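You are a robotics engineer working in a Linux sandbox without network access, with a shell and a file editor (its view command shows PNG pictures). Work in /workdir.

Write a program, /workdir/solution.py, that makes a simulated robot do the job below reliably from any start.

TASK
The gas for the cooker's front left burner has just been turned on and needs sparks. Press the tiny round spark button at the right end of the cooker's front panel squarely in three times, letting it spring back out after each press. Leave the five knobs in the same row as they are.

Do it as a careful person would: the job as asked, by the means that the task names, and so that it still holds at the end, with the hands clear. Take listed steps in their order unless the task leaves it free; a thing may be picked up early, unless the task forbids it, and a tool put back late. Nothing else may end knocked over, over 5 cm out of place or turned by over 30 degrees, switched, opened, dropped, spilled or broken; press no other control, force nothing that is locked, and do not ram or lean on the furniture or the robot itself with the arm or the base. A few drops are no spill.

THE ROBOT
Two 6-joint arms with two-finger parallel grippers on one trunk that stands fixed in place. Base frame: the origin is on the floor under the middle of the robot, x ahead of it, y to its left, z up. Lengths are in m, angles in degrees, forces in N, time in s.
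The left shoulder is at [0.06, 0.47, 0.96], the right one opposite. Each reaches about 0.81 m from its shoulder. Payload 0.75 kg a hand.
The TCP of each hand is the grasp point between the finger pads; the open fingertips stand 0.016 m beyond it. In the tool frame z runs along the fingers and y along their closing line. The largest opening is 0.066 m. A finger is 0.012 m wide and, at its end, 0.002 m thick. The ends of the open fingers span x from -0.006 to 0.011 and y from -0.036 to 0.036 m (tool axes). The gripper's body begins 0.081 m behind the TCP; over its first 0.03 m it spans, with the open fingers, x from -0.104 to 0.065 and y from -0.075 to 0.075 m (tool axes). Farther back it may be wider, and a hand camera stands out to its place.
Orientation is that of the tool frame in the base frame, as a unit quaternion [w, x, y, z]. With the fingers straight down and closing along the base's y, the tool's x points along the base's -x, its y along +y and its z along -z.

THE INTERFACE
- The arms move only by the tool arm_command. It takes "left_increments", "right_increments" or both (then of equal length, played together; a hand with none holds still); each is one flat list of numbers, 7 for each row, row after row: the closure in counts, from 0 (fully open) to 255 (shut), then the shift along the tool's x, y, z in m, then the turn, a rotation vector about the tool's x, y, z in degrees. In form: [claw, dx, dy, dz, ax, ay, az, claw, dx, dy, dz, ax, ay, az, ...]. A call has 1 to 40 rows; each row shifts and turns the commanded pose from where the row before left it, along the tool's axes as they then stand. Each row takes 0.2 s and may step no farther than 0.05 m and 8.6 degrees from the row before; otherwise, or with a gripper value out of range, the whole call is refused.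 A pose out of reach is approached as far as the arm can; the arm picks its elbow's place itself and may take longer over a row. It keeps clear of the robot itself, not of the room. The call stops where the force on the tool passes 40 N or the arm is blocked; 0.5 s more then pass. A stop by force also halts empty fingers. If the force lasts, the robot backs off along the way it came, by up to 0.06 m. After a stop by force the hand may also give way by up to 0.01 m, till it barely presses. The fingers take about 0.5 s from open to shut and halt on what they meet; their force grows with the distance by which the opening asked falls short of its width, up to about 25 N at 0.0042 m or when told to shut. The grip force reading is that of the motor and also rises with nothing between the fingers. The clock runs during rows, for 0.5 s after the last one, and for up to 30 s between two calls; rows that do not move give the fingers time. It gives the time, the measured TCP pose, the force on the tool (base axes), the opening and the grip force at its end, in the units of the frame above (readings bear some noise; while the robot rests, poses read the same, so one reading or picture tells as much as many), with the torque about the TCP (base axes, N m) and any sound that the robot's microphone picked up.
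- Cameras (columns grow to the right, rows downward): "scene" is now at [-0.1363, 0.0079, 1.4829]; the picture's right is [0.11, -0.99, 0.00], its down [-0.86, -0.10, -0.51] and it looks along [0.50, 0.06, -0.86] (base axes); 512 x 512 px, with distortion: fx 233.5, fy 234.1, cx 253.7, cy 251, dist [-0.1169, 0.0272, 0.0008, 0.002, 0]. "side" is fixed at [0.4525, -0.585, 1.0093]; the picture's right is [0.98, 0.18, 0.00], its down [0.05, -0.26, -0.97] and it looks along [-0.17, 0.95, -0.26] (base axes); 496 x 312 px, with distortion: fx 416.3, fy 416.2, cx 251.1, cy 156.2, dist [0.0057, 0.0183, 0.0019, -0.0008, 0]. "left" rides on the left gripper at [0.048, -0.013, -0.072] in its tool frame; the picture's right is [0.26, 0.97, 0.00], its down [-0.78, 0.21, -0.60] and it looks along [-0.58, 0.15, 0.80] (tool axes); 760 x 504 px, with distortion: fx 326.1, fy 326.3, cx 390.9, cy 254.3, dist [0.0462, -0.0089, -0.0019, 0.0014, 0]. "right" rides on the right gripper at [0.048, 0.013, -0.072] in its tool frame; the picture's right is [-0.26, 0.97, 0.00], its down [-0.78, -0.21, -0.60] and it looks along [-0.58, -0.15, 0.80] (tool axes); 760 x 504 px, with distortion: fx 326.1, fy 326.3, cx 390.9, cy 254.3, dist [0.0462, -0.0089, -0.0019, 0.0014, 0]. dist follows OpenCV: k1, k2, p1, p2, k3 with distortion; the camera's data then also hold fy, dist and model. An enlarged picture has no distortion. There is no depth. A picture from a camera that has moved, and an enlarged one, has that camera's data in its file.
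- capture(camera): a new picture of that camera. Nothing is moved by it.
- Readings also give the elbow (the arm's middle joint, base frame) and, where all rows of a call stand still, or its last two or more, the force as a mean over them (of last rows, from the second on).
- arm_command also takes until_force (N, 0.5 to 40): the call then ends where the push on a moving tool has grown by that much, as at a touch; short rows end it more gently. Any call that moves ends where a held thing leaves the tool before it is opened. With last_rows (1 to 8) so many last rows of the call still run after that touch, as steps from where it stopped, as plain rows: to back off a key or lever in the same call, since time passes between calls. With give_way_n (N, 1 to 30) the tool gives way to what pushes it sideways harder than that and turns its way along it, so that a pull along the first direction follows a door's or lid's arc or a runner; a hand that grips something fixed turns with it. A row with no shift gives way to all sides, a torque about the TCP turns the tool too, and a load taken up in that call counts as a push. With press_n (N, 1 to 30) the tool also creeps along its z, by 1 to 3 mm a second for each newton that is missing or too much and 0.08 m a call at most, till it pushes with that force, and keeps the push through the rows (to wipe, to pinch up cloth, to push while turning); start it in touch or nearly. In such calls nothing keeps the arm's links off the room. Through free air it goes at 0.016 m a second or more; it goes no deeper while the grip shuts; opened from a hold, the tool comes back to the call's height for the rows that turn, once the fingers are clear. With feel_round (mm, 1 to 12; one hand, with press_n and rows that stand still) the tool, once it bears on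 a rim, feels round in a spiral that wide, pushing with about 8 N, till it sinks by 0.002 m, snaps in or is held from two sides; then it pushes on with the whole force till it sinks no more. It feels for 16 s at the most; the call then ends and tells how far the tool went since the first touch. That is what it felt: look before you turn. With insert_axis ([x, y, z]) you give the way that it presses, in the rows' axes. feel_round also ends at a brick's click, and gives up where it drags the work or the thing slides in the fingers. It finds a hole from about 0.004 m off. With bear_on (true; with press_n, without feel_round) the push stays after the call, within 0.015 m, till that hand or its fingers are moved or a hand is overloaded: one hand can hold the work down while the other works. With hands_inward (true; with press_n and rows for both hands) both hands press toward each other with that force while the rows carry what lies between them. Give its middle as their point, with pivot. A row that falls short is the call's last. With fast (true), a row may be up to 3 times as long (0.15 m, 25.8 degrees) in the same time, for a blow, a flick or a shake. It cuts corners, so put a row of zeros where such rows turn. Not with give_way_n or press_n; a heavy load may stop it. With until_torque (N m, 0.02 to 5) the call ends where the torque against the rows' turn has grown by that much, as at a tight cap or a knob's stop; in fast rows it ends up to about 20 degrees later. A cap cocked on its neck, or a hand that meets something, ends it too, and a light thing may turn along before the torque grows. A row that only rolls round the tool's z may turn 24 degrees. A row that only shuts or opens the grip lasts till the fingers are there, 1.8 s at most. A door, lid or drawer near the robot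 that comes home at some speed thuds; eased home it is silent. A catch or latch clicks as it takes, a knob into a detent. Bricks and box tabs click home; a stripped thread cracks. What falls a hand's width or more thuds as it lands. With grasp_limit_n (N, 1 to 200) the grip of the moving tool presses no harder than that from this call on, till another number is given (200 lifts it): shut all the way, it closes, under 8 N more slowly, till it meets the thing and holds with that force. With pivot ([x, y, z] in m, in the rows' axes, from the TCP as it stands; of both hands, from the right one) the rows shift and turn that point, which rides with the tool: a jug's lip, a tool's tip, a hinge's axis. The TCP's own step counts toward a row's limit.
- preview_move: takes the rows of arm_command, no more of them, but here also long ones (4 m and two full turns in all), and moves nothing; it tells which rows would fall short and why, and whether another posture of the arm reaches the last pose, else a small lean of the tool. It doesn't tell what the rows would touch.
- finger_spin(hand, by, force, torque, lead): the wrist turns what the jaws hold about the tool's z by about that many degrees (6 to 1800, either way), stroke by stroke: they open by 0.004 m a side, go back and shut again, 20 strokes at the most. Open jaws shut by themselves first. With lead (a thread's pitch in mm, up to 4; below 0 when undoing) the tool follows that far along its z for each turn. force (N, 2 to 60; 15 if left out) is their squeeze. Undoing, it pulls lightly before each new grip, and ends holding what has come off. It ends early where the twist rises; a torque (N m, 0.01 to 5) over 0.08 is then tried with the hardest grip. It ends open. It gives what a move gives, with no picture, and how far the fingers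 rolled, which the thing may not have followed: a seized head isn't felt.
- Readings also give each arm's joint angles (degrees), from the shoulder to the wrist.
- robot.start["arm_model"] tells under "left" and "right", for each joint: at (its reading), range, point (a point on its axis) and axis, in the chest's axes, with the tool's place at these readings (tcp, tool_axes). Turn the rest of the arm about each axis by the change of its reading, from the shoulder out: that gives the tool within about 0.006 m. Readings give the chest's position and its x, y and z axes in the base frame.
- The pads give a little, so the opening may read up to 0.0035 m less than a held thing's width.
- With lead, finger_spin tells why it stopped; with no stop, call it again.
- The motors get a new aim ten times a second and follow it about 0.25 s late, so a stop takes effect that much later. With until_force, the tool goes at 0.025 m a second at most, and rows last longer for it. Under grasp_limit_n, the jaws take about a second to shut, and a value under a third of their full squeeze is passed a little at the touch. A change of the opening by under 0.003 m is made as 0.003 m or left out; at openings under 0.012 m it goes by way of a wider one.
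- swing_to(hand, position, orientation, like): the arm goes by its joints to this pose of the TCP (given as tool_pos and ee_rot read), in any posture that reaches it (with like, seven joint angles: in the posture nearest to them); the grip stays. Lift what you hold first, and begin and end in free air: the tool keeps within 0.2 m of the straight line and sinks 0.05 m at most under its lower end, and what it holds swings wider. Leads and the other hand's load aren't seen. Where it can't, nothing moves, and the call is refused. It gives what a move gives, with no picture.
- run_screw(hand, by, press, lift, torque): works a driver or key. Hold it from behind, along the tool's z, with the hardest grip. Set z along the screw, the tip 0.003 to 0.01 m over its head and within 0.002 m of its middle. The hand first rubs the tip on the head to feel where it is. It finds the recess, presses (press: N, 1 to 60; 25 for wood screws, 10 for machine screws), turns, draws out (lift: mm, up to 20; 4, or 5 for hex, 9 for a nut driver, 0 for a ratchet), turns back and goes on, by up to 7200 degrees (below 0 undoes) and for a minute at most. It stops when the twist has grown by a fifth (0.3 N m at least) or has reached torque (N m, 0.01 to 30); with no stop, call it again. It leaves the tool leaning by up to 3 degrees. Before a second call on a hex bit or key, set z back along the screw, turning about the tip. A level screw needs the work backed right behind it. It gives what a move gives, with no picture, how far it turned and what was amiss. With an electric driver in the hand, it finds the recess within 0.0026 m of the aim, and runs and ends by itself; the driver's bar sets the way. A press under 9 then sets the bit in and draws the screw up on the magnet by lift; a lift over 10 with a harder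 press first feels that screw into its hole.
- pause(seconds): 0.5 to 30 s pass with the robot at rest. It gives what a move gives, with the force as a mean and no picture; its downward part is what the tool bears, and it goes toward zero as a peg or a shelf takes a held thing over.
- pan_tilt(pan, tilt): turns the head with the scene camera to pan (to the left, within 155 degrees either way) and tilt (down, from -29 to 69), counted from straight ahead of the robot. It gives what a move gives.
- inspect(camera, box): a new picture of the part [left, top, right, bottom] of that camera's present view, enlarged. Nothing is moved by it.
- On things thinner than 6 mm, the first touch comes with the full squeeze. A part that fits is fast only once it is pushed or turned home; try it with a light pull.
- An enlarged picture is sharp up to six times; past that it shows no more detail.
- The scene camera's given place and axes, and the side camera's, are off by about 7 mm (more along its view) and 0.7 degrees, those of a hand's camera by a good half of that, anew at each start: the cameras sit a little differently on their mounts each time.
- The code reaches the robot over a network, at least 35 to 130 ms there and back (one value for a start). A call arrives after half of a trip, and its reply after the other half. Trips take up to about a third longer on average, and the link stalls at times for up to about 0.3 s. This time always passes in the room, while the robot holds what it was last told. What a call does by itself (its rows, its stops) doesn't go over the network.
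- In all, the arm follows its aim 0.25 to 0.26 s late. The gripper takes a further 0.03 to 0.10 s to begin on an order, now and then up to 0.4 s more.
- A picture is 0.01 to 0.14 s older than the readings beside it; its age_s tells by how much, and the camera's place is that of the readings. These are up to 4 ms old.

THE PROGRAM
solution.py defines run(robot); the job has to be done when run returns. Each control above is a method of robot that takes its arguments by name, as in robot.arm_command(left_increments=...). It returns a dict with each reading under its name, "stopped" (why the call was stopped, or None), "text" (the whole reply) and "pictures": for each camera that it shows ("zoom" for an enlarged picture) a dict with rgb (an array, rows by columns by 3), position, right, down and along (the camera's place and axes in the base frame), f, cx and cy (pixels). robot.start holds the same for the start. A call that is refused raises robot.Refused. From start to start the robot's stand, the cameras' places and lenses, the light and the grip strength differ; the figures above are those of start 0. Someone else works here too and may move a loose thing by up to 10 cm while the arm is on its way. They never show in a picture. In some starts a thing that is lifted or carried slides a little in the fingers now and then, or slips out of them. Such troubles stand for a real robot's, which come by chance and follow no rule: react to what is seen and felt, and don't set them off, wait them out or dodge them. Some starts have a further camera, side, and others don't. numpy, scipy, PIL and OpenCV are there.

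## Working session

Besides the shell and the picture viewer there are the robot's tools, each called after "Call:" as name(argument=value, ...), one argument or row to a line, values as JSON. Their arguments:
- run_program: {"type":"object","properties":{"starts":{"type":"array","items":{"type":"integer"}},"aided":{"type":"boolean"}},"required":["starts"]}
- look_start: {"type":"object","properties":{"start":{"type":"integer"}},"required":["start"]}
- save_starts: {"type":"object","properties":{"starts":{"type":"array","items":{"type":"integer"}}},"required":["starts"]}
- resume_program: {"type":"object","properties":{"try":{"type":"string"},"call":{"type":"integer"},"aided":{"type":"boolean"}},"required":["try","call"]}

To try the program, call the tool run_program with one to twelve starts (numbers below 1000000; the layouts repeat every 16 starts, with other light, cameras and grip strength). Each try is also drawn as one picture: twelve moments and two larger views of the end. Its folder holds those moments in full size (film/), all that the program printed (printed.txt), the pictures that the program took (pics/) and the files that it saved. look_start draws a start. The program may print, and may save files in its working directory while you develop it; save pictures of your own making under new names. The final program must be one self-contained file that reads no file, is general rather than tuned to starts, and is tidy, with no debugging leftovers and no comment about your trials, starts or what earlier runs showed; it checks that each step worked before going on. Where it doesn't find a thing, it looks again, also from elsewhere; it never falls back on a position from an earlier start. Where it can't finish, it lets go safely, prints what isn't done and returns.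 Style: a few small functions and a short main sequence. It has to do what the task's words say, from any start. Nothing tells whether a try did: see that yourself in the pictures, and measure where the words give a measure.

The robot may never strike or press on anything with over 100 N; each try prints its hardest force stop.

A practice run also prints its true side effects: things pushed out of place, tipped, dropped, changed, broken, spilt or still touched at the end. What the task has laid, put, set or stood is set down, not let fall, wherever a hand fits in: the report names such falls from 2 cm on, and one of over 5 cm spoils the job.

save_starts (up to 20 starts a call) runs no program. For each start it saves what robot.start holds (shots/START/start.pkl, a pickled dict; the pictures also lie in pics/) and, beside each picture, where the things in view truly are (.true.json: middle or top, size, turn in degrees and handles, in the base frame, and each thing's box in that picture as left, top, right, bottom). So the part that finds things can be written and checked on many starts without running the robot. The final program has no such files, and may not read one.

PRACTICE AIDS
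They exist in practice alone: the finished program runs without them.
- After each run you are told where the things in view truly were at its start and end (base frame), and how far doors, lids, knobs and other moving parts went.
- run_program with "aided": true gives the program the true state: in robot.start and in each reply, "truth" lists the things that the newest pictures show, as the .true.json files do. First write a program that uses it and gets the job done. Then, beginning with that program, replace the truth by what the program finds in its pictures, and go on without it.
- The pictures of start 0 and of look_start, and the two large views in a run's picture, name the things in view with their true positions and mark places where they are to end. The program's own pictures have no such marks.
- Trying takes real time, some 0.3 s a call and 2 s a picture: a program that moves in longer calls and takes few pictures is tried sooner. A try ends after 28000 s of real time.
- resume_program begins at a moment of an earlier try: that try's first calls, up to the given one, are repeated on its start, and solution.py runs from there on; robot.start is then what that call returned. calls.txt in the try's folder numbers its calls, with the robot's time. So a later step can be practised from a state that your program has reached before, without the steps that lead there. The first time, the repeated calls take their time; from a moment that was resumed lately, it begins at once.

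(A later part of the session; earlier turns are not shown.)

View /workdir/pics/m.png

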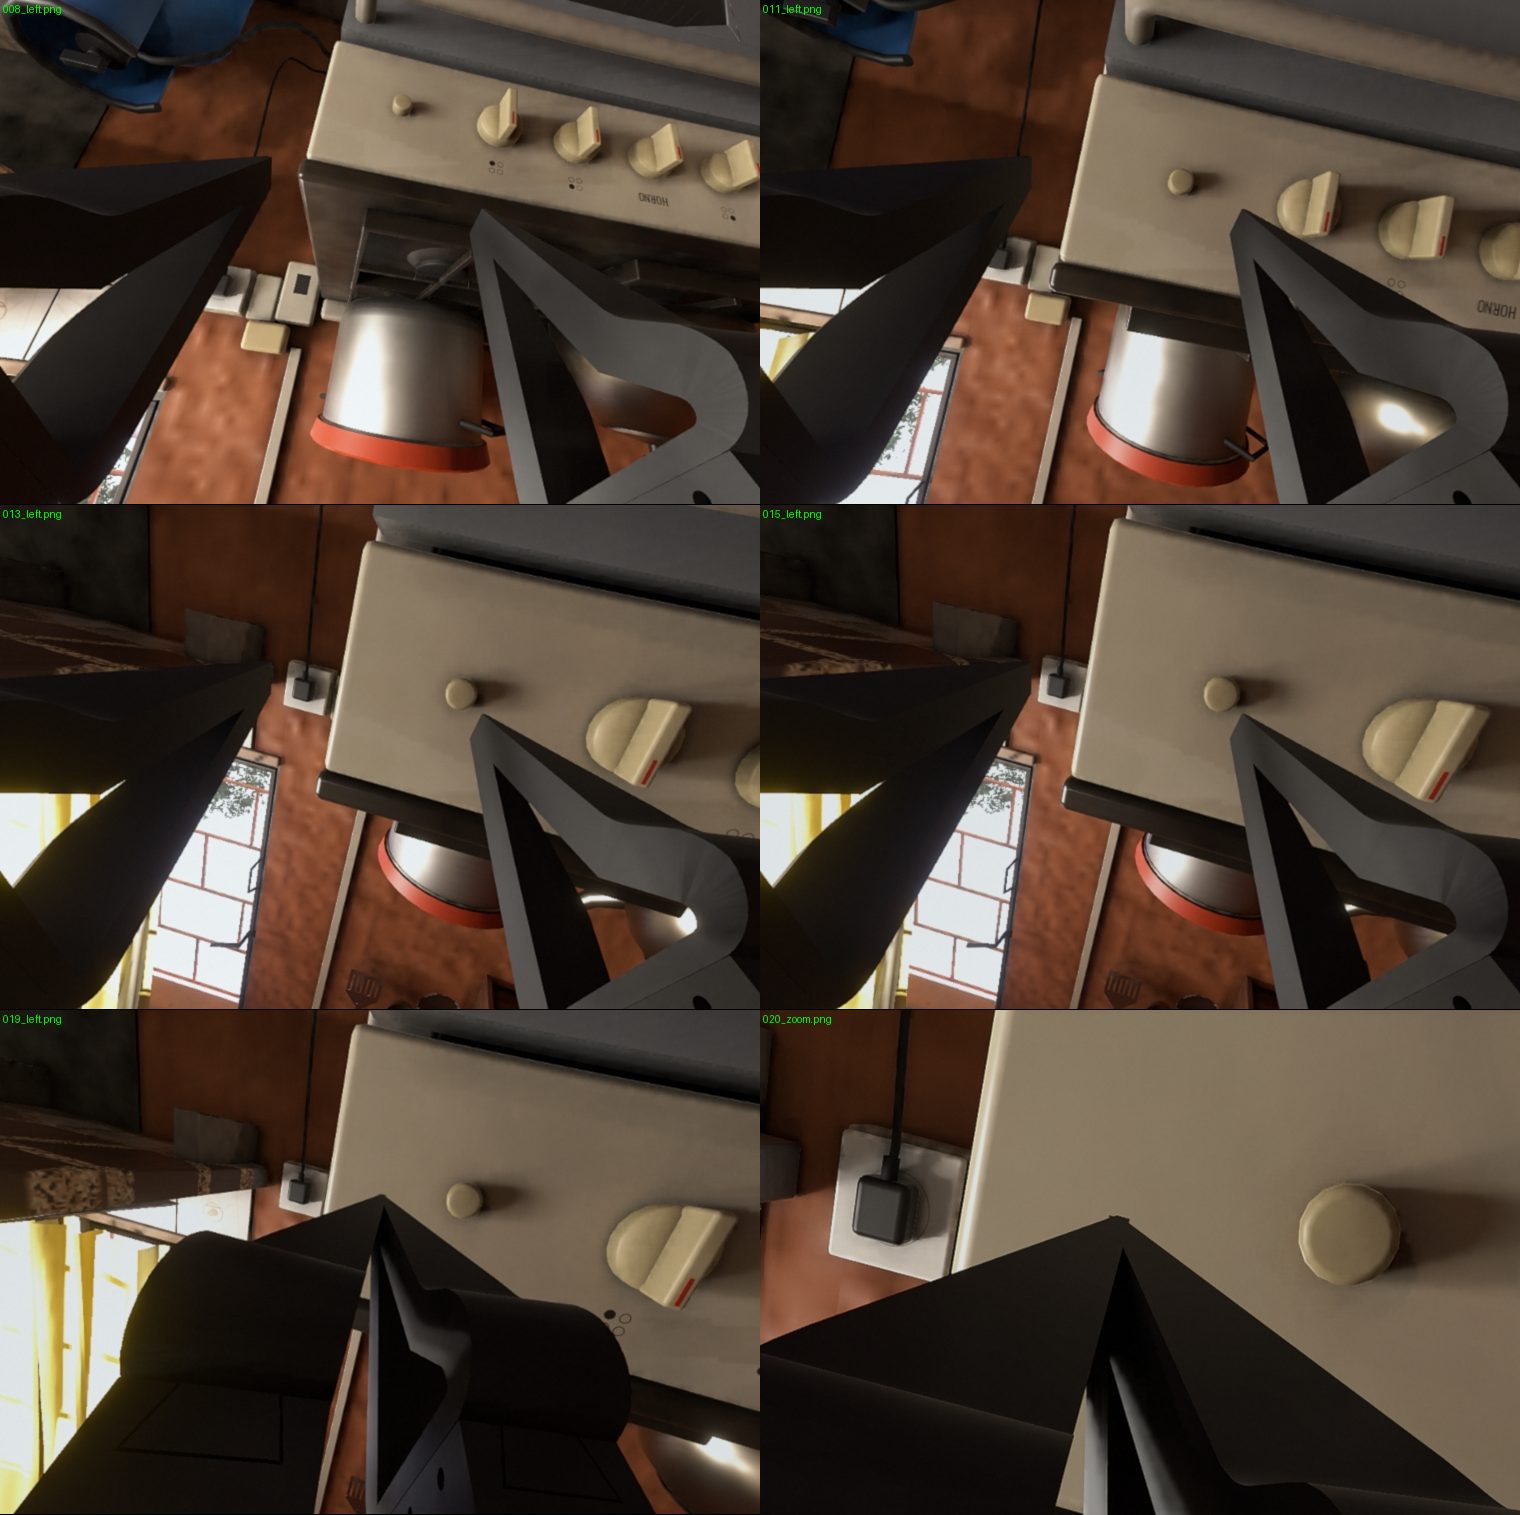

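View /workdir/pics/m2.png

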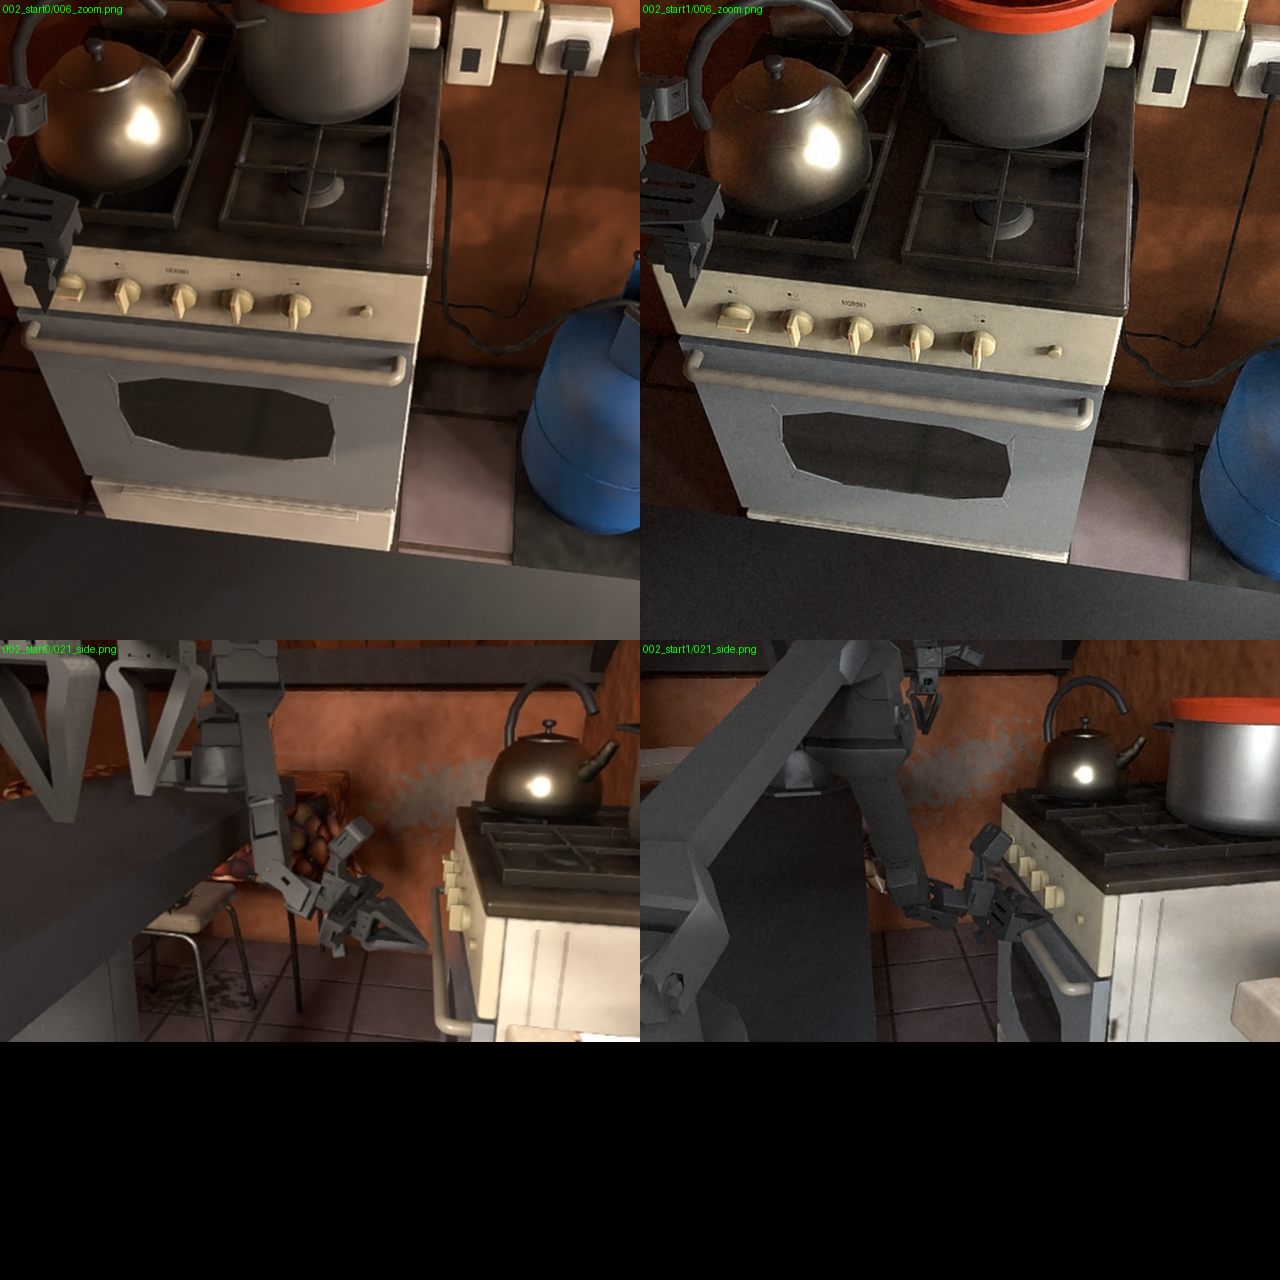

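```bash
cd /workdir; cat > solution.py <<'E'
import numpy as np, pickle
from scipy.spatial.transform import Rotation as Rot
np.set_printoptions(precision=4,suppress=True,linewidth=200)
def toolR(pitch,yaw,roll=0):
    R0=np.array([[0,0,1],[0,1,0],[-1,0,0.]])
    return Rot.from_euler('ZY',[yaw,pitch],degrees=True)*Rot.from_matrix(R0)*Rot.from_euler('z',roll,degrees=True)
def pose(r,h):
    w,x,y,z=r[h+'_ee_rot']
    return np.array(r[h+'_tool_pos']),Rot.from_quat([x,y,z,w])
def rows(p0,R0,p1,R1,claw,step=0.03,turn=6):
    rv=(R0.inv()*R1).as_rotvec(degrees=True)
    n=int(max(1,np.ceil(np.linalg.norm(p1-p0)/step),np.ceil(np.linalg.norm(rv)/turn)))
    out=[];R=R0
    for i in range(n):
        out+=[claw,*R.inv().apply((p1-p0)/n),*(rv/n)]
        R=R*Rot.from_rotvec(rv/n,degrees=True)
    return [float(v) for v in out]
def run(robot):
    r=robot.start
    T={t['name']:t for t in r['truth']}
    data={}
    cmd={h:pose(r,h) for h in('left','right')}
    def go(h,p,R,claw,**k):
        nonlocal r
        kw={a:k.pop(a) for a in('step',) if a in k}
        r=robot.arm_command(**{h+'_increments':rows(*cmd[h],p,R,claw,**kw)},**k)
        cmd[h]=(p,R)
        if r['stopped']: print(r['stopped'])
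    for h,s in(('left',1),('right',-1)):
        go(h,np.array([0.26,0.42*s,0.98]),toolR(90,0),255)
    r=robot.pan_tilt(pan=0,tilt=50)
    r=robot.inspect(camera='scene',box=[136,136,376,376]); data['scene']=r
    T.update({t['name']:t for t in r['truth']})
    if 'spark button' in T: b=np.array(T['spark button']['handles'][0])
    else: b=np.array(T['right front burner knob']['centre'])+[0.002,-0.085,0]
    data['b']=b
    h='left' if b[1]>0.01 else 'right'; s=1 if h=='left' else -1
    data['h']=h
    go(h,np.array([b[0]-0.12,b[1],0.88]),toolR(65,0),255)
    go(h,b+[-0.10,0,0.02],toolR(40,0),255)
    data['far']=robot.capture(camera=h)
    R=toolR(18,-8*s); z=R.apply([0,0,1])
    go(h,b+[-0.05,0,0]-0.016*z,R,255)
    data['near']=robot.capture(camera=h)
    data['zoom']=robot.inspect(camera=h,box=[240,90,540,290])
    pickle.dump(data,open('data.pkl','wb'))
E
```

```text
(no output)
```

Call:
run_program(
  starts=[2,3,4,5,6,7,8,9,10,11,12,13],
  aided=true,
)

```text
start 2: the program ran to its end; ended at 13 s after 10 calls; force stops 0; side effects: none; picture: runs/003_start2/film.png
truly, at the start (base frame, m): spark button middle [0.479, 0.042, 0.715], slid to -0.0 (shut 0.0, open 0.004); oven knob middle [0.473, 0.267, 0.715], turned to 0.0 degrees (shut 0.0, open 190.0); right back burner knob middle [0.473, 0.197, 0.715], turned to 0.0 degrees (shut 0.0, open 160.0); left back burner knob middle [0.473, 0.337, 0.715], turned to 0.0 degrees (shut 0.0, open 160.0); right front burner knob middle [0.473, 0.127, 0.715], turned to 0.0 degrees (shut 0.0, open 160.0); kettle middle [0.619, 0.349, 0.94], turned 125.0 degrees; left front burner knob middle [0.473, 0.407, 0.715], turned to 90.0 degrees (shut 0.0, open 160.0); printed tea towel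 middle [0.614, -0.45, 0.831], its own corners [[0.514, -0.608, 0.831], [0.522, -0.607, 0.833], [0.497, -0.31, 0.833], [0.497, -0.311, 0.831]], 52% lying open; pasta pot middle [0.785, 0.132, 0.908], turned 135.0 degrees; colander middle [0.785, 0.132, 0.965], turned 0.0 degrees
truly, at the end (base frame, m): spark button middle [0.479, 0.042, 0.715], slid to -0.0 (shut 0.0, open 0.004); right front burner knob middle [0.473, 0.127, 0.715], turned to 0.0 degrees (shut 0.0, open 160.0); right back burner knob middle [0.473, 0.197, 0.715], turned to 0.0 degrees (shut 0.0, open 160.0); oven knob middle [0.473, 0.267, 0.715], turned to 0.0 degrees (shut 0.0, open 190.0); left back burner knob middle [0.473, 0.337, 0.715], turned to 0.0 degrees (shut 0.0, open 160.0); oven door middle [0.489, 0.237, 0.444], turned to 0.0 degrees (shut 0.0, open 88.0); printed tea towel middle [0.614, -0.45, 0.831], its own corners [[0.514, -0.608, 0.831], [0.522, -0.607, 0.833], [0.497, -0.31, 0.833], [0.497, -0.311, 0.831]], 52% lying open; kettle middle [0.619, 0.349, 0.94], turned 125.0 degrees; pasta pot middle [0.785, 0.132, 0.908], turned 135.0 degrees; kettle lid middle [0.61, 0.362, 0.955], turned 0.0 degrees
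truly, parts that move: spark button slides from 0 (shut) to 4 (open) mm: -0 at the start, -0 to -0 on the way, -0 at the end; oven knob turns from 0 (shut) to 190 (open) degrees: 0 at the start, 0 to 0 on the way, 0 at the end; right back burner knob turns from 0 (shut) to 160 (open) degrees: 0 at the start, 0 to 0 on the way, 0 at the end; left back burner knob turns from 0 (shut) to 160 (open) degrees: 0 at the start, 0 to 0 on the way, 0 at the end; right front burner knob turns from 0 (shut) to 160 (open) degrees: 0 at the start, 0 to 0 on the way, 0 at the end; left front burner knob turns from 0 (shut) to 160 (open) degrees: 90 at the start, 90 to 90 on the way, 90 at the end; oven door turns from 0 (shut) to 88 (open) degrees: 0 at the start, 0 to 0 on the way, 0 at the end

start 3: the program ran to its end; ended at 14 s after 10 calls; force stops 0; side effects: none; picture: runs/003_start3/film.png
truly, at the start (base frame, m): spark button middle [0.529, -0.058, 0.715], slid to -0.0 (shut 0.0, open 0.004); oven knob middle [0.523, 0.167, 0.715], turned to 0.0 degrees (shut 0.0, open 190.0); right back burner knob middle [0.523, 0.097, 0.715], turned to 0.0 degrees (shut 0.0, open 160.0); left back burner knob middle [0.523, 0.237, 0.715], turned to 0.0 degrees (shut 0.0, open 160.0); right front burner knob middle [0.523, 0.027, 0.715], turned to 0.0 degrees (shut 0.0, open 160.0); kettle lid middle [0.66, 0.262, 0.955], turned 0.0 degrees; kettle middle [0.669, 0.249, 0.94], turned 125.0 degrees; left front burner knob middle [0.523, 0.307, 0.715], turned to 90.0 degrees (shut 0.0, open 160.0); printed tea towel middle [0.664, -0.55, 0.831], its own corners [[0.564, -0.708, 0.831], [0.572, -0.707, 0.833], [0.547, -0.41, 0.833], [0.547, -0.411,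 0.831]], 52% lying open
truly, at the end (base frame, m): spark button middle [0.529, -0.058, 0.715], slid to -0.0 (shut 0.0, open 0.004); right front burner knob middle [0.523, 0.027, 0.715], turned to 0.0 degrees (shut 0.0, open 160.0); right back burner knob middle [0.523, 0.097, 0.715], turned to 0.0 degrees (shut 0.0, open 160.0); oven knob middle [0.523, 0.167, 0.715], turned to 0.0 degrees (shut 0.0, open 190.0); left back burner knob middle [0.523, 0.237, 0.715], turned to 0.0 degrees (shut 0.0, open 160.0); oven door middle [0.539, 0.137, 0.444], turned to 0.0 degrees (shut 0.0, open 88.0); left front burner knob middle [0.523, 0.307, 0.715], turned to 90.0 degrees (shut 0.0, open 160.0); pasta pot middle [0.835, 0.032, 0.908], turned 135.0 degrees; kettle middle [0.669, 0.249, 0.94], turned 125.0 degrees; kettle lid middle [0.66, 0.262, 0.955], turned 0.0 degrees
truly, parts that move: spark button slides from 0 (shut) to 4 (open) mm: -0 at the start, -0 to -0 on the way, -0 at the end; oven knob turns from 0 (shut) to 190 (open) degrees: 0 at the start, 0 to 0 on the way, 0 at the end; right back burner knob turns from 0 (shut) to 160 (open) degrees: 0 at the start, 0 to 0 on the way, 0 at the end; left back burner knob turns from 0 (shut) to 160 (open) degrees: 0 at the start, 0 to 0 on the way, 0 at the end; right front burner knob turns from 0 (shut) to 160 (open) degrees: 0 at the start, 0 to 0 on the way, 0 at the end; left front burner knob turns from 0 (shut) to 160 (open) degrees: 90 at the start, 90 to 90 on the way, 90 at the end; oven door turns from 0 (shut) to 88 (open) degrees: 0 at the start, 0 to 0 on the way, 0 at the end

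start 4: the program ran to its end; ended at 13 s after 10 calls; force stops 0; side effects: none; picture: runs/003_start4/film.png
truly, at the start (base frame, m): spark button middle [0.529, 0.042, 0.715], slid to -0.0 (shut 0.0, open 0.004); oven knob middle [0.523, 0.267, 0.715], turned to 0.0 degrees (shut 0.0, open 190.0); right back burner knob middle [0.523, 0.197, 0.715], turned to 0.0 degrees (shut 0.0, open 160.0); left back burner knob middle [0.523, 0.337, 0.715], turned to 0.0 degrees (shut 0.0, open 160.0); kettle lid middle [0.66, 0.362, 0.955], turned 0.0 degrees; kettle middle [0.669, 0.349, 0.94], turned 125.0 degrees; right front burner knob middle [0.523, 0.127, 0.715], turned to 0.0 degrees (shut 0.0, open 160.0); left front burner knob middle [0.523, 0.407, 0.715], turned to 90.0 degrees (shut 0.0, open 160.0); printed tea towel middle [0.664, -0.45, 0.831], its own corners [[0.564, -0.608, 0.831], [0.572, -0.607, 0.833], [0.547, -0.31, 0.833], [0.547, -0.311, 0.831]], 52% lying open; pasta pot middle [0.835, 0.132, 0.908], turned 135.0 degrees; colander middle [0.835, 0.132, 0.965], turned 0.0 degrees
truly, at the end (base frame, m): spark button middle [0.529, 0.042, 0.715], slid to -0.0 (shut 0.0, open 0.004); right front burner knob middle [0.523, 0.127, 0.715], turned to 0.0 degrees (shut 0.0, open 160.0); right back burner knob middle [0.523, 0.197, 0.715], turned to 0.0 degrees (shut 0.0, open 160.0); oven knob middle [0.523, 0.267, 0.715], turned to 0.0 degrees (shut 0.0, open 190.0); left back burner knob middle [0.523, 0.337, 0.715], turned to 0.0 degrees (shut 0.0, open 160.0); oven door middle [0.539, 0.237, 0.444], turned to 0.0 degrees (shut 0.0, open 88.0); left front burner knob middle [0.523, 0.407, 0.715], turned to 90.0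 degrees (shut 0.0, open 160.0); printed tea towel middle [0.664, -0.45, 0.831], its own corners [[0.564, -0.608, 0.831], [0.572, -0.607, 0.833], [0.547, -0.31, 0.833], [0.547, -0.311, 0.831]], 52% lying open; pasta pot middle [0.835, 0.132, 0.908], turned 135.0 degrees; kettle middle [0.669, 0.349, 0.94], turned 125.0 degrees
truly, parts that move: spark button slides from 0 (shut) to 4 (open) mm: -0 at the start, -0 to -0 on the way, -0 at the end; oven knob turns from 0 (shut) to 190 (open) degrees: 0 at the start, 0 to 0 on the way, 0 at the end; right back burner knob turns from 0 (shut) to 160 (open) degrees: 0 at the start, 0 to 0 on the way, 0 at the end; left back burner knob turns from 0 (shut) to 160 (open) degrees: 0 at the start, 0 to 0 on the way, 0 at the end; right front burner knob turns from 0 (shut) to 160 (open) degrees: 0 at the start, 0 to 0 on the way, 0 at the end; left front burner knob turns from 0 (shut) to 160 (open) degrees: 90 at the start, 90 to 90 on the way, 90 at the end; oven door turns from 0 (shut) to 88 (open) degrees: 0 at the start, 0 to 0 on the way, 0 at the end

start 5: the program ran to its end; ended at 14 s after 10 calls; force stops 0; side effects: none; picture: runs/003_start5/film.png
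truly, at the start (base frame, m): spark button middle [0.479, -0.008, 0.715], slid to -0.0 (shut 0.0, open 0.004); right back burner knob middle [0.473, 0.147, 0.715], turned to 0.0 degrees (shut 0.0, open 160.0); right front burner knob middle [0.473, 0.077, 0.715], turned to 0.0 degrees (shut 0.0, open 160.0); oven knob middle [0.473, 0.217, 0.715], turned to 0.0 degrees (shut 0.0, open 190.0); left back burner knob middle [0.473, 0.287, 0.715], turned to 0.0 degrees (shut 0.0, open 160.0); kettle middle [0.619, 0.299, 0.94], turned 125.0 degrees; kettle lid middle [0.61, 0.312, 0.955], turned 0.0 degrees; left front burner knob middle [0.473, 0.357, 0.715], turned to 90.0 degrees (shut 0.0, open 160.0); pasta pot middle [0.785, 0.082, 0.908], turned 135.0 degrees; printed tea towel middle [0.614, -0.5, 0.831], its own corners [[0.514, -0.658, 0.831], [0.522, -0.657, 0.833], [0.497, -0.36, 0.833], [0.497, -0.361, 0.831]], 52% lying open; colander middle [0.785, 0.082, 0.965], turned 0.0 degrees; oven door middle [0.489, 0.187, 0.444], turned to 0.0 degrees (shut 0.0, open 88.0)
truly, at the end (base frame, m): spark button middle [0.479, -0.008, 0.715], slid to -0.0 (shut 0.0, open 0.004); right front burner knob middle [0.473, 0.077, 0.715], turned to 0.0 degrees (shut 0.0, open 160.0); right back burner knob middle [0.473, 0.147, 0.715], turned to 0.0 degrees (shut 0.0, open 160.0); oven knob middle [0.473, 0.217, 0.715], turned to 0.0 degrees (shut 0.0, open 190.0); left back burner knob middle [0.473, 0.287, 0.715], turned to 0.0 degrees (shut 0.0, open 160.0); oven door middle [0.489, 0.187, 0.444], turned to 0.0 degrees (shut 0.0, open 88.0); left front burner knob middle [0.473, 0.357, 0.715], turned to 90.0 degrees (shut 0.0, open 160.0); kettle lid middle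 [0.61, 0.312, 0.955], turned 0.0 degrees; kettle middle [0.619, 0.299, 0.94], turned 125.0 degrees; pasta pot middle [0.785, 0.082, 0.908], turned 135.0 degrees
truly, parts that move: spark button slides from 0 (shut) to 4 (open) mm: -0 at the start, -0 to -0 on the way, -0 at the end; right back burner knob turns from 0 (shut) to 160 (open) degrees: 0 at the start, 0 to 0 on the way, 0 at the end; right front burner knob turns from 0 (shut) to 160 (open) degrees: 0 at the start, 0 to 0 on the way, 0 at the end; oven knob turns from 0 (shut) to 190 (open) degrees: 0 at the start, 0 to 0 on the way, 0 at the end; left back burner knob turns from 0 (shut) to 160 (open) degrees: 0 at the start, 0 to 0 on the way, 0 at the end; left front burner knob turns from 0 (shut) to 160 (open) degrees: 90 at the start, 90 to 90 on the way, 90 at the end; oven door turns from 0 (shut) to 88 (open) degrees: 0 at the start, 0 to 0 on the way, 0 at the end

start 6: the program ran to its end; ended at 15 s after 10 calls; force stops 0; side effects: none; picture: runs/003_start6/film.png
truly, at the start (base frame, m): spark button middle [0.479, 0.042, 0.715], slid to -0.0 (shut 0.0, open 0.004); right back burner knob middle [0.473, 0.197, 0.715], turned to 0.0 degrees (shut 0.0, open 160.0); oven knob middle [0.473, 0.267, 0.715], turned to 0.0 degrees (shut 0.0, open 190.0); right front burner knob middle [0.473, 0.127, 0.715], turned to 0.0 degrees (shut 0.0, open 160.0); left back burner knob middle [0.473, 0.337, 0.715], turned to 0.0 degrees (shut 0.0, open 160.0); kettle middle [0.619, 0.349, 0.94], turned 125.0 degrees; kettle lid middle [0.61, 0.362, 0.955], turned 0.0 degrees; left front burner knob middle [0.473, 0.407, 0.715], turned to 90.0 degrees (shut 0.0, open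 160.0); pasta pot middle [0.785, 0.132, 0.908], turned 135.0 degrees; colander middle [0.785, 0.132, 0.965], turned 0.0 degrees; printed tea towel middle [0.614, -0.45, 0.831], its own corners [[0.514, -0.608, 0.831], [0.522, -0.607, 0.833], [0.497, -0.31, 0.833], [0.497, -0.311, 0.831]], 52% lying open; oven door middle [0.489, 0.237, 0.444], turned to 0.0 degrees (shut 0.0, open 88.0)
truly, at the end (base frame, m): spark button middle [0.479, 0.042, 0.715], slid to -0.0 (shut 0.0, open 0.004); right front burner knob middle [0.473, 0.127, 0.715], turned to 0.0 degrees (shut 0.0, open 160.0); right back burner knob middle [0.473, 0.197, 0.715], turned to 0.0 degrees (shut 0.0, open 160.0); oven knob middle [0.473, 0.267, 0.715], turned to 0.0 degrees (shut 0.0, open 190.0); left back burner knob middle [0.473, 0.337, 0.715], turned to 0.0 degrees (shut 0.0, open 160.0); oven door middle [0.489, 0.237, 0.444], turned to 0.0 degrees (shut 0.0, open 88.0); left front burner knob middle [0.473, 0.407, 0.715], turned to 90.0 degrees (shut 0.0, open 160.0); printed tea towel middle [0.614, -0.45, 0.831], its own corners [[0.514, -0.608, 0.831], [0.522, -0.607, 0.833], [0.497, -0.31, 0.833], [0.497, -0.311, 0.831]], 52% lying open; kettle middle [0.619, 0.349, 0.94], turned 125.0 degrees; pasta pot middle [0.785, 0.132, 0.908], turned 135.0 degrees; kettle lid middle [0.61, 0.362, 0.955], turned 0.0 degrees
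truly, parts that move: spark button slides from 0 (shut) to 4 (open) mm: -0 at the start, -0 to -0 on the way, -0 at the end; right back burner knob turns from 0 (shut) to 160 (open) degrees: 0 at the start, 0 to 0 on the way, 0 at the end; oven knob turns from 0 (shut) to 190 (open) degrees: 0 at the start, 0 to 0 on the way, 0 at the end; right front burner knob turns from 0 (shut) to 160 (open) degrees: 0 at the start, 0 to 0 on the way, 0 at the end; left back burner knob turns from 0 (shut) to 160 (open) degrees: 0 at the start, 0 to 0 on the way, 0 at the end; left front burner knob turns from 0 (shut) to 160 (open) degrees: 90 at the start, 90 to 90 on the way, 90 at the end; oven door turns from 0 (shut) to 88 (open) degrees: 0 at the start, 0 to 0 on the way, 0 at the end

start 7: the program ran to its end; ended at 14 s after 10 calls; force stops 0; side effects: none; picture: runs/003_start7/film.png
truly, at the start (base frame, m): spark button middle [0.529, -0.058, 0.715], slid to -0.0 (shut 0.0, open 0.004); right back burner knob middle [0.523, 0.097, 0.715], turned to 0.0 degrees (shut 0.0, open 160.0); oven knob middle [0.523, 0.167, 0.715], turned to 0.0 degrees (shut 0.0, open 190.0); right front burner knob middle [0.523, 0.027, 0.715], turned to 0.0 degrees (shut 0.0, open 160.0); left back burner knob middle [0.523, 0.237, 0.715], turned to 0.0 degrees (shut 0.0, open 160.0); kettle middle [0.669, 0.249, 0.94], turned 125.0 degrees; kettle lid middle [0.66, 0.262, 0.955], turned 0.0 degrees; left front burner knob middle [0.523, 0.307, 0.715], turned to 90.0 degrees (shut 0.0, open 160.0); printed tea towel middle [0.664, -0.55, 0.831], its own corners [[0.564, -0.708, 0.831], [0.572, -0.707, 0.833], [0.547, -0.41, 0.833], [0.547, -0.411,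 0.831]], 52% lying open; pasta pot middle [0.835, 0.032, 0.908], turned 135.0 degrees; colander middle [0.835, 0.032, 0.965], turned 0.0 degrees
truly, at the end (base frame, m): spark button middle [0.529, -0.058, 0.715], slid to -0.0 (shut 0.0, open 0.004); right front burner knob middle [0.523, 0.027, 0.715], turned to 0.0 degrees (shut 0.0, open 160.0); right back burner knob middle [0.523, 0.097, 0.715], turned to 0.0 degrees (shut 0.0, open 160.0); oven knob middle [0.523, 0.167, 0.715], turned to 0.0 degrees (shut 0.0, open 190.0); left back burner knob middle [0.523, 0.237, 0.715], turned to 0.0 degrees (shut 0.0, open 160.0); oven door middle [0.539, 0.137, 0.444], turned to 0.0 degrees (shut 0.0, open 88.0); left front burner knob middle [0.523, 0.307, 0.715], turned to 90.0 degrees (shut 0.0, open 160.0); kettle middle [0.669, 0.249, 0.94], turned 125.0 degrees; pasta pot middle [0.835, 0.032, 0.908], turned 135.0 degrees; kettle lid middle [0.66, 0.262, 0.955], turned 0.0 degrees
truly, parts that move: spark button slides from 0 (shut) to 4 (open) mm: -0 at the start, -0 to -0 on the way, -0 at the end; right back burner knob turns from 0 (shut) to 160 (open) degrees: 0 at the start, 0 to 0 on the way, 0 at the end; oven knob turns from 0 (shut) to 190 (open) degrees: 0 at the start, 0 to 0 on the way, 0 at the end; right front burner knob turns from 0 (shut) to 160 (open) degrees: 0 at the start, 0 to 0 on the way, 0 at the end; left back burner knob turns from 0 (shut) to 160 (open) degrees: 0 at the start, 0 to 0 on the way, 0 at the end; left front burner knob turns from 0 (shut) to 160 (open) degrees: 90 at the start, 90 to 90 on the way, 90 at the end; oven door turns from 0 (shut) to 88 (open) degrees: 0 at the start, 0 to 0 on the way, 0 at the end

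start 8: the program ran to its end; ended at 13 s after 10 calls; force stops 0; side effects: none; picture: runs/003_start8/film.png
truly, at the start (base frame, m): spark button middle [0.529, 0.042, 0.715], slid to -0.0 (shut 0.0, open 0.004); oven knob middle [0.523, 0.267, 0.715], turned to 0.0 degrees (shut 0.0, open 190.0); right back burner knob middle [0.523, 0.197, 0.715], turned to 0.0 degrees (shut 0.0, open 160.0); left back burner knob middle [0.523, 0.337, 0.715], turned to 0.0 degrees (shut 0.0, open 160.0); right front burner knob middle [0.523, 0.127, 0.715], turned to 0.0 degrees (shut 0.0, open 160.0); left front burner knob middle [0.523, 0.407, 0.715], turned to 90.0 degrees (shut 0.0, open 160.0); kettle middle [0.669, 0.349, 0.94], turned 125.0 degrees; kettle lid middle [0.66, 0.362, 0.955], turned 0.0 degrees; printed tea towel middle [0.664, -0.45, 0.831], its own corners [[0.564, -0.608, 0.831], [0.572, -0.607, 0.833], [0.547, -0.31, 0.833], [0.547, -0.311, 0.831]], 52% lying open; oven door middle [0.539, 0.237, 0.444], turned to 0.0 degrees (shut 0.0, open 88.0)
truly, at the end (base frame, m): spark button middle [0.529, 0.042, 0.715], slid to -0.0 (shut 0.0, open 0.004); right front burner knob middle [0.523, 0.127, 0.715], turned to 0.0 degrees (shut 0.0, open 160.0); right back burner knob middle [0.523, 0.197, 0.715], turned to 0.0 degrees (shut 0.0, open 160.0); oven knob middle [0.523, 0.267, 0.715], turned to 0.0 degrees (shut 0.0, open 190.0); left back burner knob middle [0.523, 0.337, 0.715], turned to 0.0 degrees (shut 0.0, open 160.0); oven door middle [0.539, 0.237, 0.444], turned to 0.0 degrees (shut 0.0, open 88.0); left front burner knob middle [0.523, 0.407, 0.715], turned to 90.0 degrees (shut 0.0, open 160.0); printed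 tea towel middle [0.664, -0.45, 0.831], its own corners [[0.564, -0.608, 0.831], [0.572, -0.607, 0.833], [0.547, -0.31, 0.833], [0.547, -0.311, 0.831]], 52% lying open; kettle middle [0.669, 0.349, 0.94], turned 125.0 degrees; pasta pot middle [0.835, 0.132, 0.908], turned 135.0 degrees; kettle lid middle [0.66, 0.362, 0.955], turned 0.0 degrees
truly, parts that move: spark button slides from 0 (shut) to 4 (open) mm: -0 at the start, -0 to -0 on the way, -0 at the end; oven knob turns from 0 (shut) to 190 (open) degrees: 0 at the start, 0 to 0 on the way, 0 at the end; right back burner knob turns from 0 (shut) to 160 (open) degrees: 0 at the start, 0 to 0 on the way, 0 at the end; left back burner knob turns from 0 (shut) to 160 (open) degrees: 0 at the start, 0 to 0 on the way, 0 at the end; right front burner knob turns from 0 (shut) to 160 (open) degrees: 0 at the start, 0 to 0 on the way, 0 at the end; left front burner knob turns from 0 (shut) to 160 (open) degrees: 90 at the start, 90 to 90 on the way, 90 at the end; oven door turns from 0 (shut) to 88 (open) degrees: 0 at the start, 0 to 0 on the way, 0 at the end

start 9: the program ran to its end; ended at 13 s after 10 calls; force stops 0; side effects: none; picture: runs/003_start9/film.png
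truly, at the start (base frame, m): spark button middle [0.479, -0.008, 0.715], slid to -0.0 (shut 0.0, open 0.004); oven knob middle [0.473, 0.217, 0.715], turned to 0.0 degrees (shut 0.0, open 190.0); right back burner knob middle [0.473, 0.147, 0.715], turned to 0.0 degrees (shut 0.0, open 160.0); left back burner knob middle [0.473, 0.287, 0.715], turned to 0.0 degrees (shut 0.0, open 160.0); right front burner knob middle [0.473, 0.077, 0.715], turned to 0.0 degrees (shut 0.0, open 160.0); kettle middle [0.619, 0.299, 0.94], turned 125.0 degrees; left front burner knob middle [0.473, 0.357, 0.715], turned to 90.0 degrees (shut 0.0, open 160.0); printed tea towel middle [0.614, -0.5, 0.831], its own corners [[0.514, -0.658, 0.831], [0.522, -0.657, 0.833], [0.497, -0.36, 0.833], [0.497, -0.361, 0.831]], 52% lying open; pasta pot middle [0.785, 0.082, 0.908], turned 135.0 degrees; colander middle [0.785, 0.082, 0.965], turned 0.0 degrees; oven door middle [0.489, 0.187, 0.444], turned to 0.0 degrees (shut 0.0, open 88.0)
truly, at the end (base frame, m): spark button middle [0.479, -0.008, 0.715], slid to -0.0 (shut 0.0, open 0.004); right front burner knob middle [0.473, 0.077, 0.715], turned to 0.0 degrees (shut 0.0, open 160.0); right back burner knob middle [0.473, 0.147, 0.715], turned to 0.0 degrees (shut 0.0, open 160.0); oven knob middle [0.473, 0.217, 0.715], turned to 0.0 degrees (shut 0.0, open 190.0); left back burner knob middle [0.473, 0.287, 0.715], turned to 0.0 degrees (shut 0.0, open 160.0); left front burner knob middle [0.473, 0.357, 0.715], turned to 90.0 degrees (shut 0.0, open 160.0); oven door middle [0.489, 0.187, 0.444], turned to 0.0 degrees (shut 0.0, open 88.0); kettle lid middle [0.61, 0.312, 0.955], turned 0.0 degrees; kettle middle [0.619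, 0.299, 0.94], turned 125.0 degrees; pasta pot middle [0.785, 0.082, 0.908], turned 135.0 degrees; colander middle [0.785, 0.082, 0.965], turned 0.0 degrees
truly, parts that move: spark button slides from 0 (shut) to 4 (open) mm: -0 at the start, -0 to -0 on the way, -0 at the end; oven knob turns from 0 (shut) to 190 (open) degrees: 0 at the start, 0 to 0 on the way, 0 at the end; right back burner knob turns from 0 (shut) to 160 (open) degrees: 0 at the start, 0 to 0 on the way, 0 at the end; left back burner knob turns from 0 (shut) to 160 (open) degrees: 0 at the start, 0 to 0 on the way, 0 at the end; right front burner knob turns from 0 (shut) to 160 (open) degrees: 0 at the start, 0 to 0 on the way, 0 at the end; left front burner knob turns from 0 (shut) to 160 (open) degrees: 90 at the start, 90 to 90 on the way, 90 at the end; oven door turns from 0 (shut) to 88 (open) degrees: 0 at the start, 0 to 0 on the way, 0 at the end

start 10: the program ran to its end; ended at 14 s after 10 calls; force stops 0; side effects: none; picture: runs/003_start10/film.png
truly, at the start (base frame, m): spark button middle [0.479, 0.042, 0.715], slid to -0.0 (shut 0.0, open 0.004); oven knob middle [0.473, 0.267, 0.715], turned to 0.0 degrees (shut 0.0, open 190.0); left back burner knob middle [0.473, 0.337, 0.715], turned to 0.0 degrees (shut 0.0, open 160.0); right back burner knob middle [0.473, 0.197, 0.715], turned to 0.0 degrees (shut 0.0, open 160.0); kettle middle [0.619, 0.349, 0.94], turned 125.0 degrees; left front burner knob middle [0.473, 0.407, 0.715], turned to 90.0 degrees (shut 0.0, open 160.0); right front burner knob middle [0.473, 0.127, 0.715], turned to 0.0 degrees (shut 0.0, open 160.0); pasta pot middle [0.785, 0.132, 0.908], turned 135.0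 degrees; colander middle [0.785, 0.132, 0.965], turned 0.0 degrees; oven door middle [0.489, 0.237, 0.444], turned to 0.0 degrees (shut 0.0, open 88.0)
truly, at the end (base frame, m): spark button middle [0.479, 0.042, 0.715], slid to -0.0 (shut 0.0, open 0.004); right front burner knob middle [0.473, 0.127, 0.715], turned to 0.0 degrees (shut 0.0, open 160.0); right back burner knob middle [0.473, 0.197, 0.715], turned to 0.0 degrees (shut 0.0, open 160.0); oven knob middle [0.473, 0.267, 0.715], turned to 0.0 degrees (shut 0.0, open 190.0); left back burner knob middle [0.473, 0.337, 0.715], turned to 0.0 degrees (shut 0.0, open 160.0); oven door middle [0.489, 0.237, 0.444], turned to 0.0 degrees (shut 0.0, open 88.0); printed tea towel middle [0.614, -0.45, 0.831], its own corners [[0.514, -0.608, 0.831], [0.522, -0.607, 0.833], [0.497, -0.31, 0.833], [0.497, -0.311, 0.831]], 52% lying open; kettle middle [0.619, 0.349, 0.94], turned 125.0 degrees; pasta pot middle [0.785, 0.132, 0.908], turned 135.0 degrees; kettle lid middle [0.61, 0.362, 0.955], turned 0.0 degrees
truly, parts that move: spark button slides from 0 (shut) to 4 (open) mm: -0 at the start, -0 to -0 on the way, -0 at the end; oven knob turns from 0 (shut) to 190 (open) degrees: 0 at the start, 0 to 0 on the way, 0 at the end; left back burner knob turns from 0 (shut) to 160 (open) degrees: 0 at the start, 0 to 0 on the way, 0 at the end; right back burner knob turns from 0 (shut) to 160 (open) degrees: 0 at the start, 0 to 0 on the way, 0 at the end; left front burner knob turns from 0 (shut) to 160 (open) degrees: 90 at the start, 90 to 90 on the way, 90 at the end; right front burner knob turns from 0 (shut) to 160 (open) degrees: 0 at the start, 0 to 0 on the way, 0 at the end; oven door turns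 from 0 (shut) to 88 (open) degrees: 0 at the start, 0 to 0 on the way, 0 at the end

start 11: the program ran to its end; ended at 14 s after 10 calls; force stops 0; side effects: none; picture: runs/003_start11/film.png
truly, at the start (base frame, m): spark button middle [0.529, -0.058, 0.715], slid to -0.0 (shut 0.0, open 0.004); right back burner knob middle [0.523, 0.097, 0.715], turned to 0.0 degrees (shut 0.0, open 160.0); oven knob middle [0.523, 0.167, 0.715], turned to 0.0 degrees (shut 0.0, open 190.0); right front burner knob middle [0.523, 0.027, 0.715], turned to 0.0 degrees (shut 0.0, open 160.0); left back burner knob middle [0.523, 0.237, 0.715], turned to 0.0 degrees (shut 0.0, open 160.0); left front burner knob middle [0.523, 0.307, 0.715], turned to 90.0 degrees (shut 0.0, open 160.0); kettle middle [0.669, 0.249, 0.94], turned 125.0 degrees; kettle lid middle [0.66, 0.262, 0.955], turned 0.0 degrees; pasta pot middle [0.835, 0.032, 0.908], turned 135.0 degrees; printed tea towel middle [0.664, -0.55, 0.831], its own corners [[0.564, -0.708, 0.831], [0.572, -0.707, 0.833], [0.547, -0.41, 0.833], [0.547, -0.411, 0.831]], 52% lying open; colander middle [0.835, 0.032, 0.965], turned 0.0 degrees; oven door middle [0.539, 0.137, 0.444], turned to 0.0 degrees (shut 0.0, open 88.0)
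truly, at the end (base frame, m): spark button middle [0.529, -0.058, 0.715], slid to -0.0 (shut 0.0, open 0.004); right front burner knob middle [0.523, 0.027, 0.715], turned to 0.0 degrees (shut 0.0, open 160.0); right back burner knob middle [0.523, 0.097, 0.715], turned to 0.0 degrees (shut 0.0, open 160.0); oven knob middle [0.523, 0.167, 0.715], turned to 0.0 degrees (shut 0.0, open 190.0); left back burner knob middle [0.523, 0.237, 0.715], turned to 0.0 degrees (shut 0.0, open 160.0); oven door middle [0.539, 0.137, 0.444], turned to 0.0 degrees (shut 0.0, open 88.0); left front burner knob middle [0.523, 0.307, 0.715], turned to 90.0 degrees (shut 0.0, open 160.0); kettle middle [0.669, 0.249, 0.94], turned 125.0 degrees; pasta pot middle [0.835, 0.032, 0.908], turned 135.0 degrees; kettle lid middle [0.66, 0.262, 0.955], turned 0.0 degrees
truly, parts that move: spark button slides from 0 (shut) to 4 (open) mm: -0 at the start, -0 to -0 on the way, -0 at the end; right back burner knob turns from 0 (shut) to 160 (open) degrees: 0 at the start, 0 to 0 on the way, 0 at the end; oven knob turns from 0 (shut) to 190 (open) degrees: 0 at the start, 0 to 0 on the way, 0 at the end; right front burner knob turns from 0 (shut) to 160 (open) degrees: 0 at the start, 0 to 0 on the way, 0 at the end; left back burner knob turns from 0 (shut) to 160 (open) degrees: 0 at the start, 0 to 0 on the way, 0 at the end; left front burner knob turns from 0 (shut) to 160 (open) degrees: 90 at the start, 90 to 90 on the way, 90 at the end; oven door turns from 0 (shut) to 88 (open) degrees: 0 at the start, 0 to 0 on the way, 0 at the end

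start 12: the program ran to its end; ended at 13 s after 10 calls; force stops 0; side effects: none; picture: runs/003_start12/film.png
truly, at the start (base frame, m): spark button middle [0.479, 0.042, 0.715], slid to -0.0 (shut 0.0, open 0.004); right back burner knob middle [0.473, 0.197, 0.715], turned to 0.0 degrees (shut 0.0, open 160.0); oven knob middle [0.473, 0.267, 0.715], turned to 0.0 degrees (shut 0.0, open 190.0); right front burner knob middle [0.473, 0.127, 0.715], turned to 0.0 degrees (shut 0.0, open 160.0); left back burner knob middle [0.473, 0.337, 0.715], turned to 0.0 degrees (shut 0.0, open 160.0); kettle middle [0.619, 0.349, 0.94], turned 125.0 degrees; kettle lid middle [0.61, 0.362, 0.955], turned 0.0 degrees; left front burner knob middle [0.473, 0.407, 0.715], turned to 90.0 degrees (shut 0.0, open 160.0); pasta pot middle [0.785, 0.132, 0.908], turned 135.0 degrees; printed tea towel middle [0.614, -0.45, 0.831], its own corners [[0.514, -0.608, 0.831], [0.522, -0.607, 0.833], [0.497, -0.31, 0.833], [0.497, -0.311, 0.831]], 52% lying open; colander middle [0.785, 0.132, 0.965], turned 0.0 degrees
truly, at the end (base frame, m): spark button middle [0.479, 0.042, 0.715], slid to -0.0 (shut 0.0, open 0.004); right front burner knob middle [0.473, 0.127, 0.715], turned to 0.0 degrees (shut 0.0, open 160.0); right back burner knob middle [0.473, 0.197, 0.715], turned to 0.0 degrees (shut 0.0, open 160.0); oven knob middle [0.473, 0.267, 0.715], turned to 0.0 degrees (shut 0.0, open 190.0); left back burner knob middle [0.473, 0.337, 0.715], turned to 0.0 degrees (shut 0.0, open 160.0); oven door middle [0.489, 0.237, 0.444], turned to 0.0 degrees (shut 0.0, open 88.0); printed tea towel middle [0.614, -0.45, 0.831], its own corners [[0.514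, -0.608, 0.831], [0.522, -0.607, 0.833], [0.497, -0.31, 0.833], [0.497, -0.311, 0.831]], 52% lying open; pasta pot middle [0.785, 0.132, 0.908], turned 135.0 degrees; kettle middle [0.619, 0.349, 0.94], turned 125.0 degrees; kettle lid middle [0.61, 0.362, 0.955], turned 0.0 degrees
truly, parts that move: spark button slides from 0 (shut) to 4 (open) mm: -0 at the start, -0 to -0 on the way, -0 at the end; right back burner knob turns from 0 (shut) to 160 (open) degrees: 0 at the start, 0 to 0 on the way, 0 at the end; oven knob turns from 0 (shut) to 190 (open) degrees: 0 at the start, 0 to 0 on the way, 0 at the end; right front burner knob turns from 0 (shut) to 160 (open) degrees: 0 at the start, 0 to 0 on the way, 0 at the end; left back burner knob turns from 0 (shut) to 160 (open) degrees: 0 at the start, 0 to 0 on the way, 0 at the end; left front burner knob turns from 0 (shut) to 160 (open) degrees: 90 at the start, 90 to 90 on the way, 90 at the end; oven door turns from 0 (shut) to 88 (open) degrees: 0 at the start, 0 to 0 on the way, 0 at the end

start 13: the program ran to its end; ended at 15 s after 10 calls; force stops 0; side effects: none; picture: runs/003_start13/film.png
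truly, at the start (base frame, m): spark button middle [0.529, -0.058, 0.715], slid to -0.0 (shut 0.0, open 0.004); printed tea towel middle [0.664, -0.55, 0.831], its own corners [[0.564, -0.708, 0.831], [0.572, -0.707, 0.833], [0.547, -0.41, 0.833], [0.547, -0.411, 0.831]], 52% lying open; right front burner knob middle [0.523, 0.027, 0.715], turned to 0.0 degrees (shut 0.0, open 160.0); right back burner knob middle [0.523, 0.097, 0.715], turned to 0.0 degrees (shut 0.0, open 160.0); oven knob middle [0.523, 0.167, 0.715], turned to 0.0 degrees (shut 0.0, open 190.0); left back burner knob middle [0.523, 0.237, 0.715], turned to 0.0 degrees (shut 0.0, open 160.0); left front burner knob middle [0.523, 0.307, 0.715], turned to 90.0 degrees (shut 0.0, open 160.0); kettle lid middle [0.66, 0.262, 0.955], turned 0.0 degrees; kettle middle [0.669, 0.249, 0.94], turned 125.0 degrees
truly, at the end (base frame, m): spark button middle [0.529, -0.058, 0.715], slid to -0.0 (shut 0.0, open 0.004); right front burner knob middle [0.523, 0.027, 0.715], turned to 0.0 degrees (shut 0.0, open 160.0); right back burner knob middle [0.523, 0.097, 0.715], turned to 0.0 degrees (shut 0.0, open 160.0); oven knob middle [0.523, 0.167, 0.715], turned to 0.0 degrees (shut 0.0, open 190.0); left back burner knob middle [0.523, 0.237, 0.715], turned to 0.0 degrees (shut 0.0, open 160.0); oven door middle [0.539, 0.137, 0.444], turned to 0.0 degrees (shut 0.0, open 88.0); left front burner knob middle [0.523, 0.307, 0.715], turned to 90.0 degrees (shut 0.0, open 160.0); pasta pot middle [0.835, 0.032, 0.908], turned 135.0 degrees; kettle middle [0.669, 0.249, 0.94], turned 125.0 degrees; kettle lid middle [0.66, 0.262, 0.955], turned 0.0 degrees
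truly, parts that move: spark button slides from 0 (shut) to 4 (open) mm: -0 at the start, -0 to -0 on the way, -0 at the end; right front burner knob turns from 0 (shut) to 160 (open) degrees: 0 at the start, 0 to 0 on the way, 0 at the end; right back burner knob turns from 0 (shut) to 160 (open) degrees: 0 at the start, 0 to 0 on the way, 0 at the end; oven knob turns from 0 (shut) to 190 (open) degrees: 0 at the start, 0 to 0 on the way, 0 at the end; left back burner knob turns from 0 (shut) to 160 (open) degrees: 0 at the start, 0 to 0 on the way, 0 at the end; left front burner knob turns from 0 (shut) to 160 (open) degrees: 90 at the start, 90 to 90 on the way, 90 at the end; oven door turns from 0 (shut) to 88 (open) degrees: 0 at the start, 0 to 0 on the way, 0 at the end
```

```bash
cd /workdir; ls runs/003_start2 runs/003_start2/pics; cat > load.py <<'E'
import pickle,glob,re
def load(pat):
    fs=sorted(glob.glob(f'runs/{pat}/**/data.pkl',recursive=True),key=lambda f:int(re.search(r'start(\d+)',f).group(1)))
    return [(int(re.search(r'start(\d+)',f).group(1)),pickle.load(open(f,'rb'))) for f in fs]
E
python3 -c "
from load import *
from PIL import Image
D=load('003_*')
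for key,cam,w,name in (('scene','zoom',400,'a'),('zoom','zoom',480,'b'),('far',None,480,'c')):
    ims=[Image.fromarray(d[key]['pictures'][cam or d['h']]['rgb']) for i,d in D]
    ims=[i.resize((w,int(w*i.height/i.width)),Image.LANCZOS) for i in ims]; h=ims[0].height
    M=Image.new('RGB',(4*w,3*h))
    for j,i in enumerate(ims): M.paste(i,((j%4)*w,(j//4)*h))
    M.save(f'pics/{name}.png')
"
```

```text
runs/003_start2:
calls.txt
data.pkl
film
film.png
pics
printed.txt
solution.py

runs/003_start2/pics:
000_left.json
000_left.png
000_right.json
000_right.png
000_scene.json
000_scene.png
000_side.json
000_side.png
005_zoom.json
005_zoom.png
009_left.json
009_left.png
011_left.json
011_left.png
012_zoom.json
012_zoom.png
```

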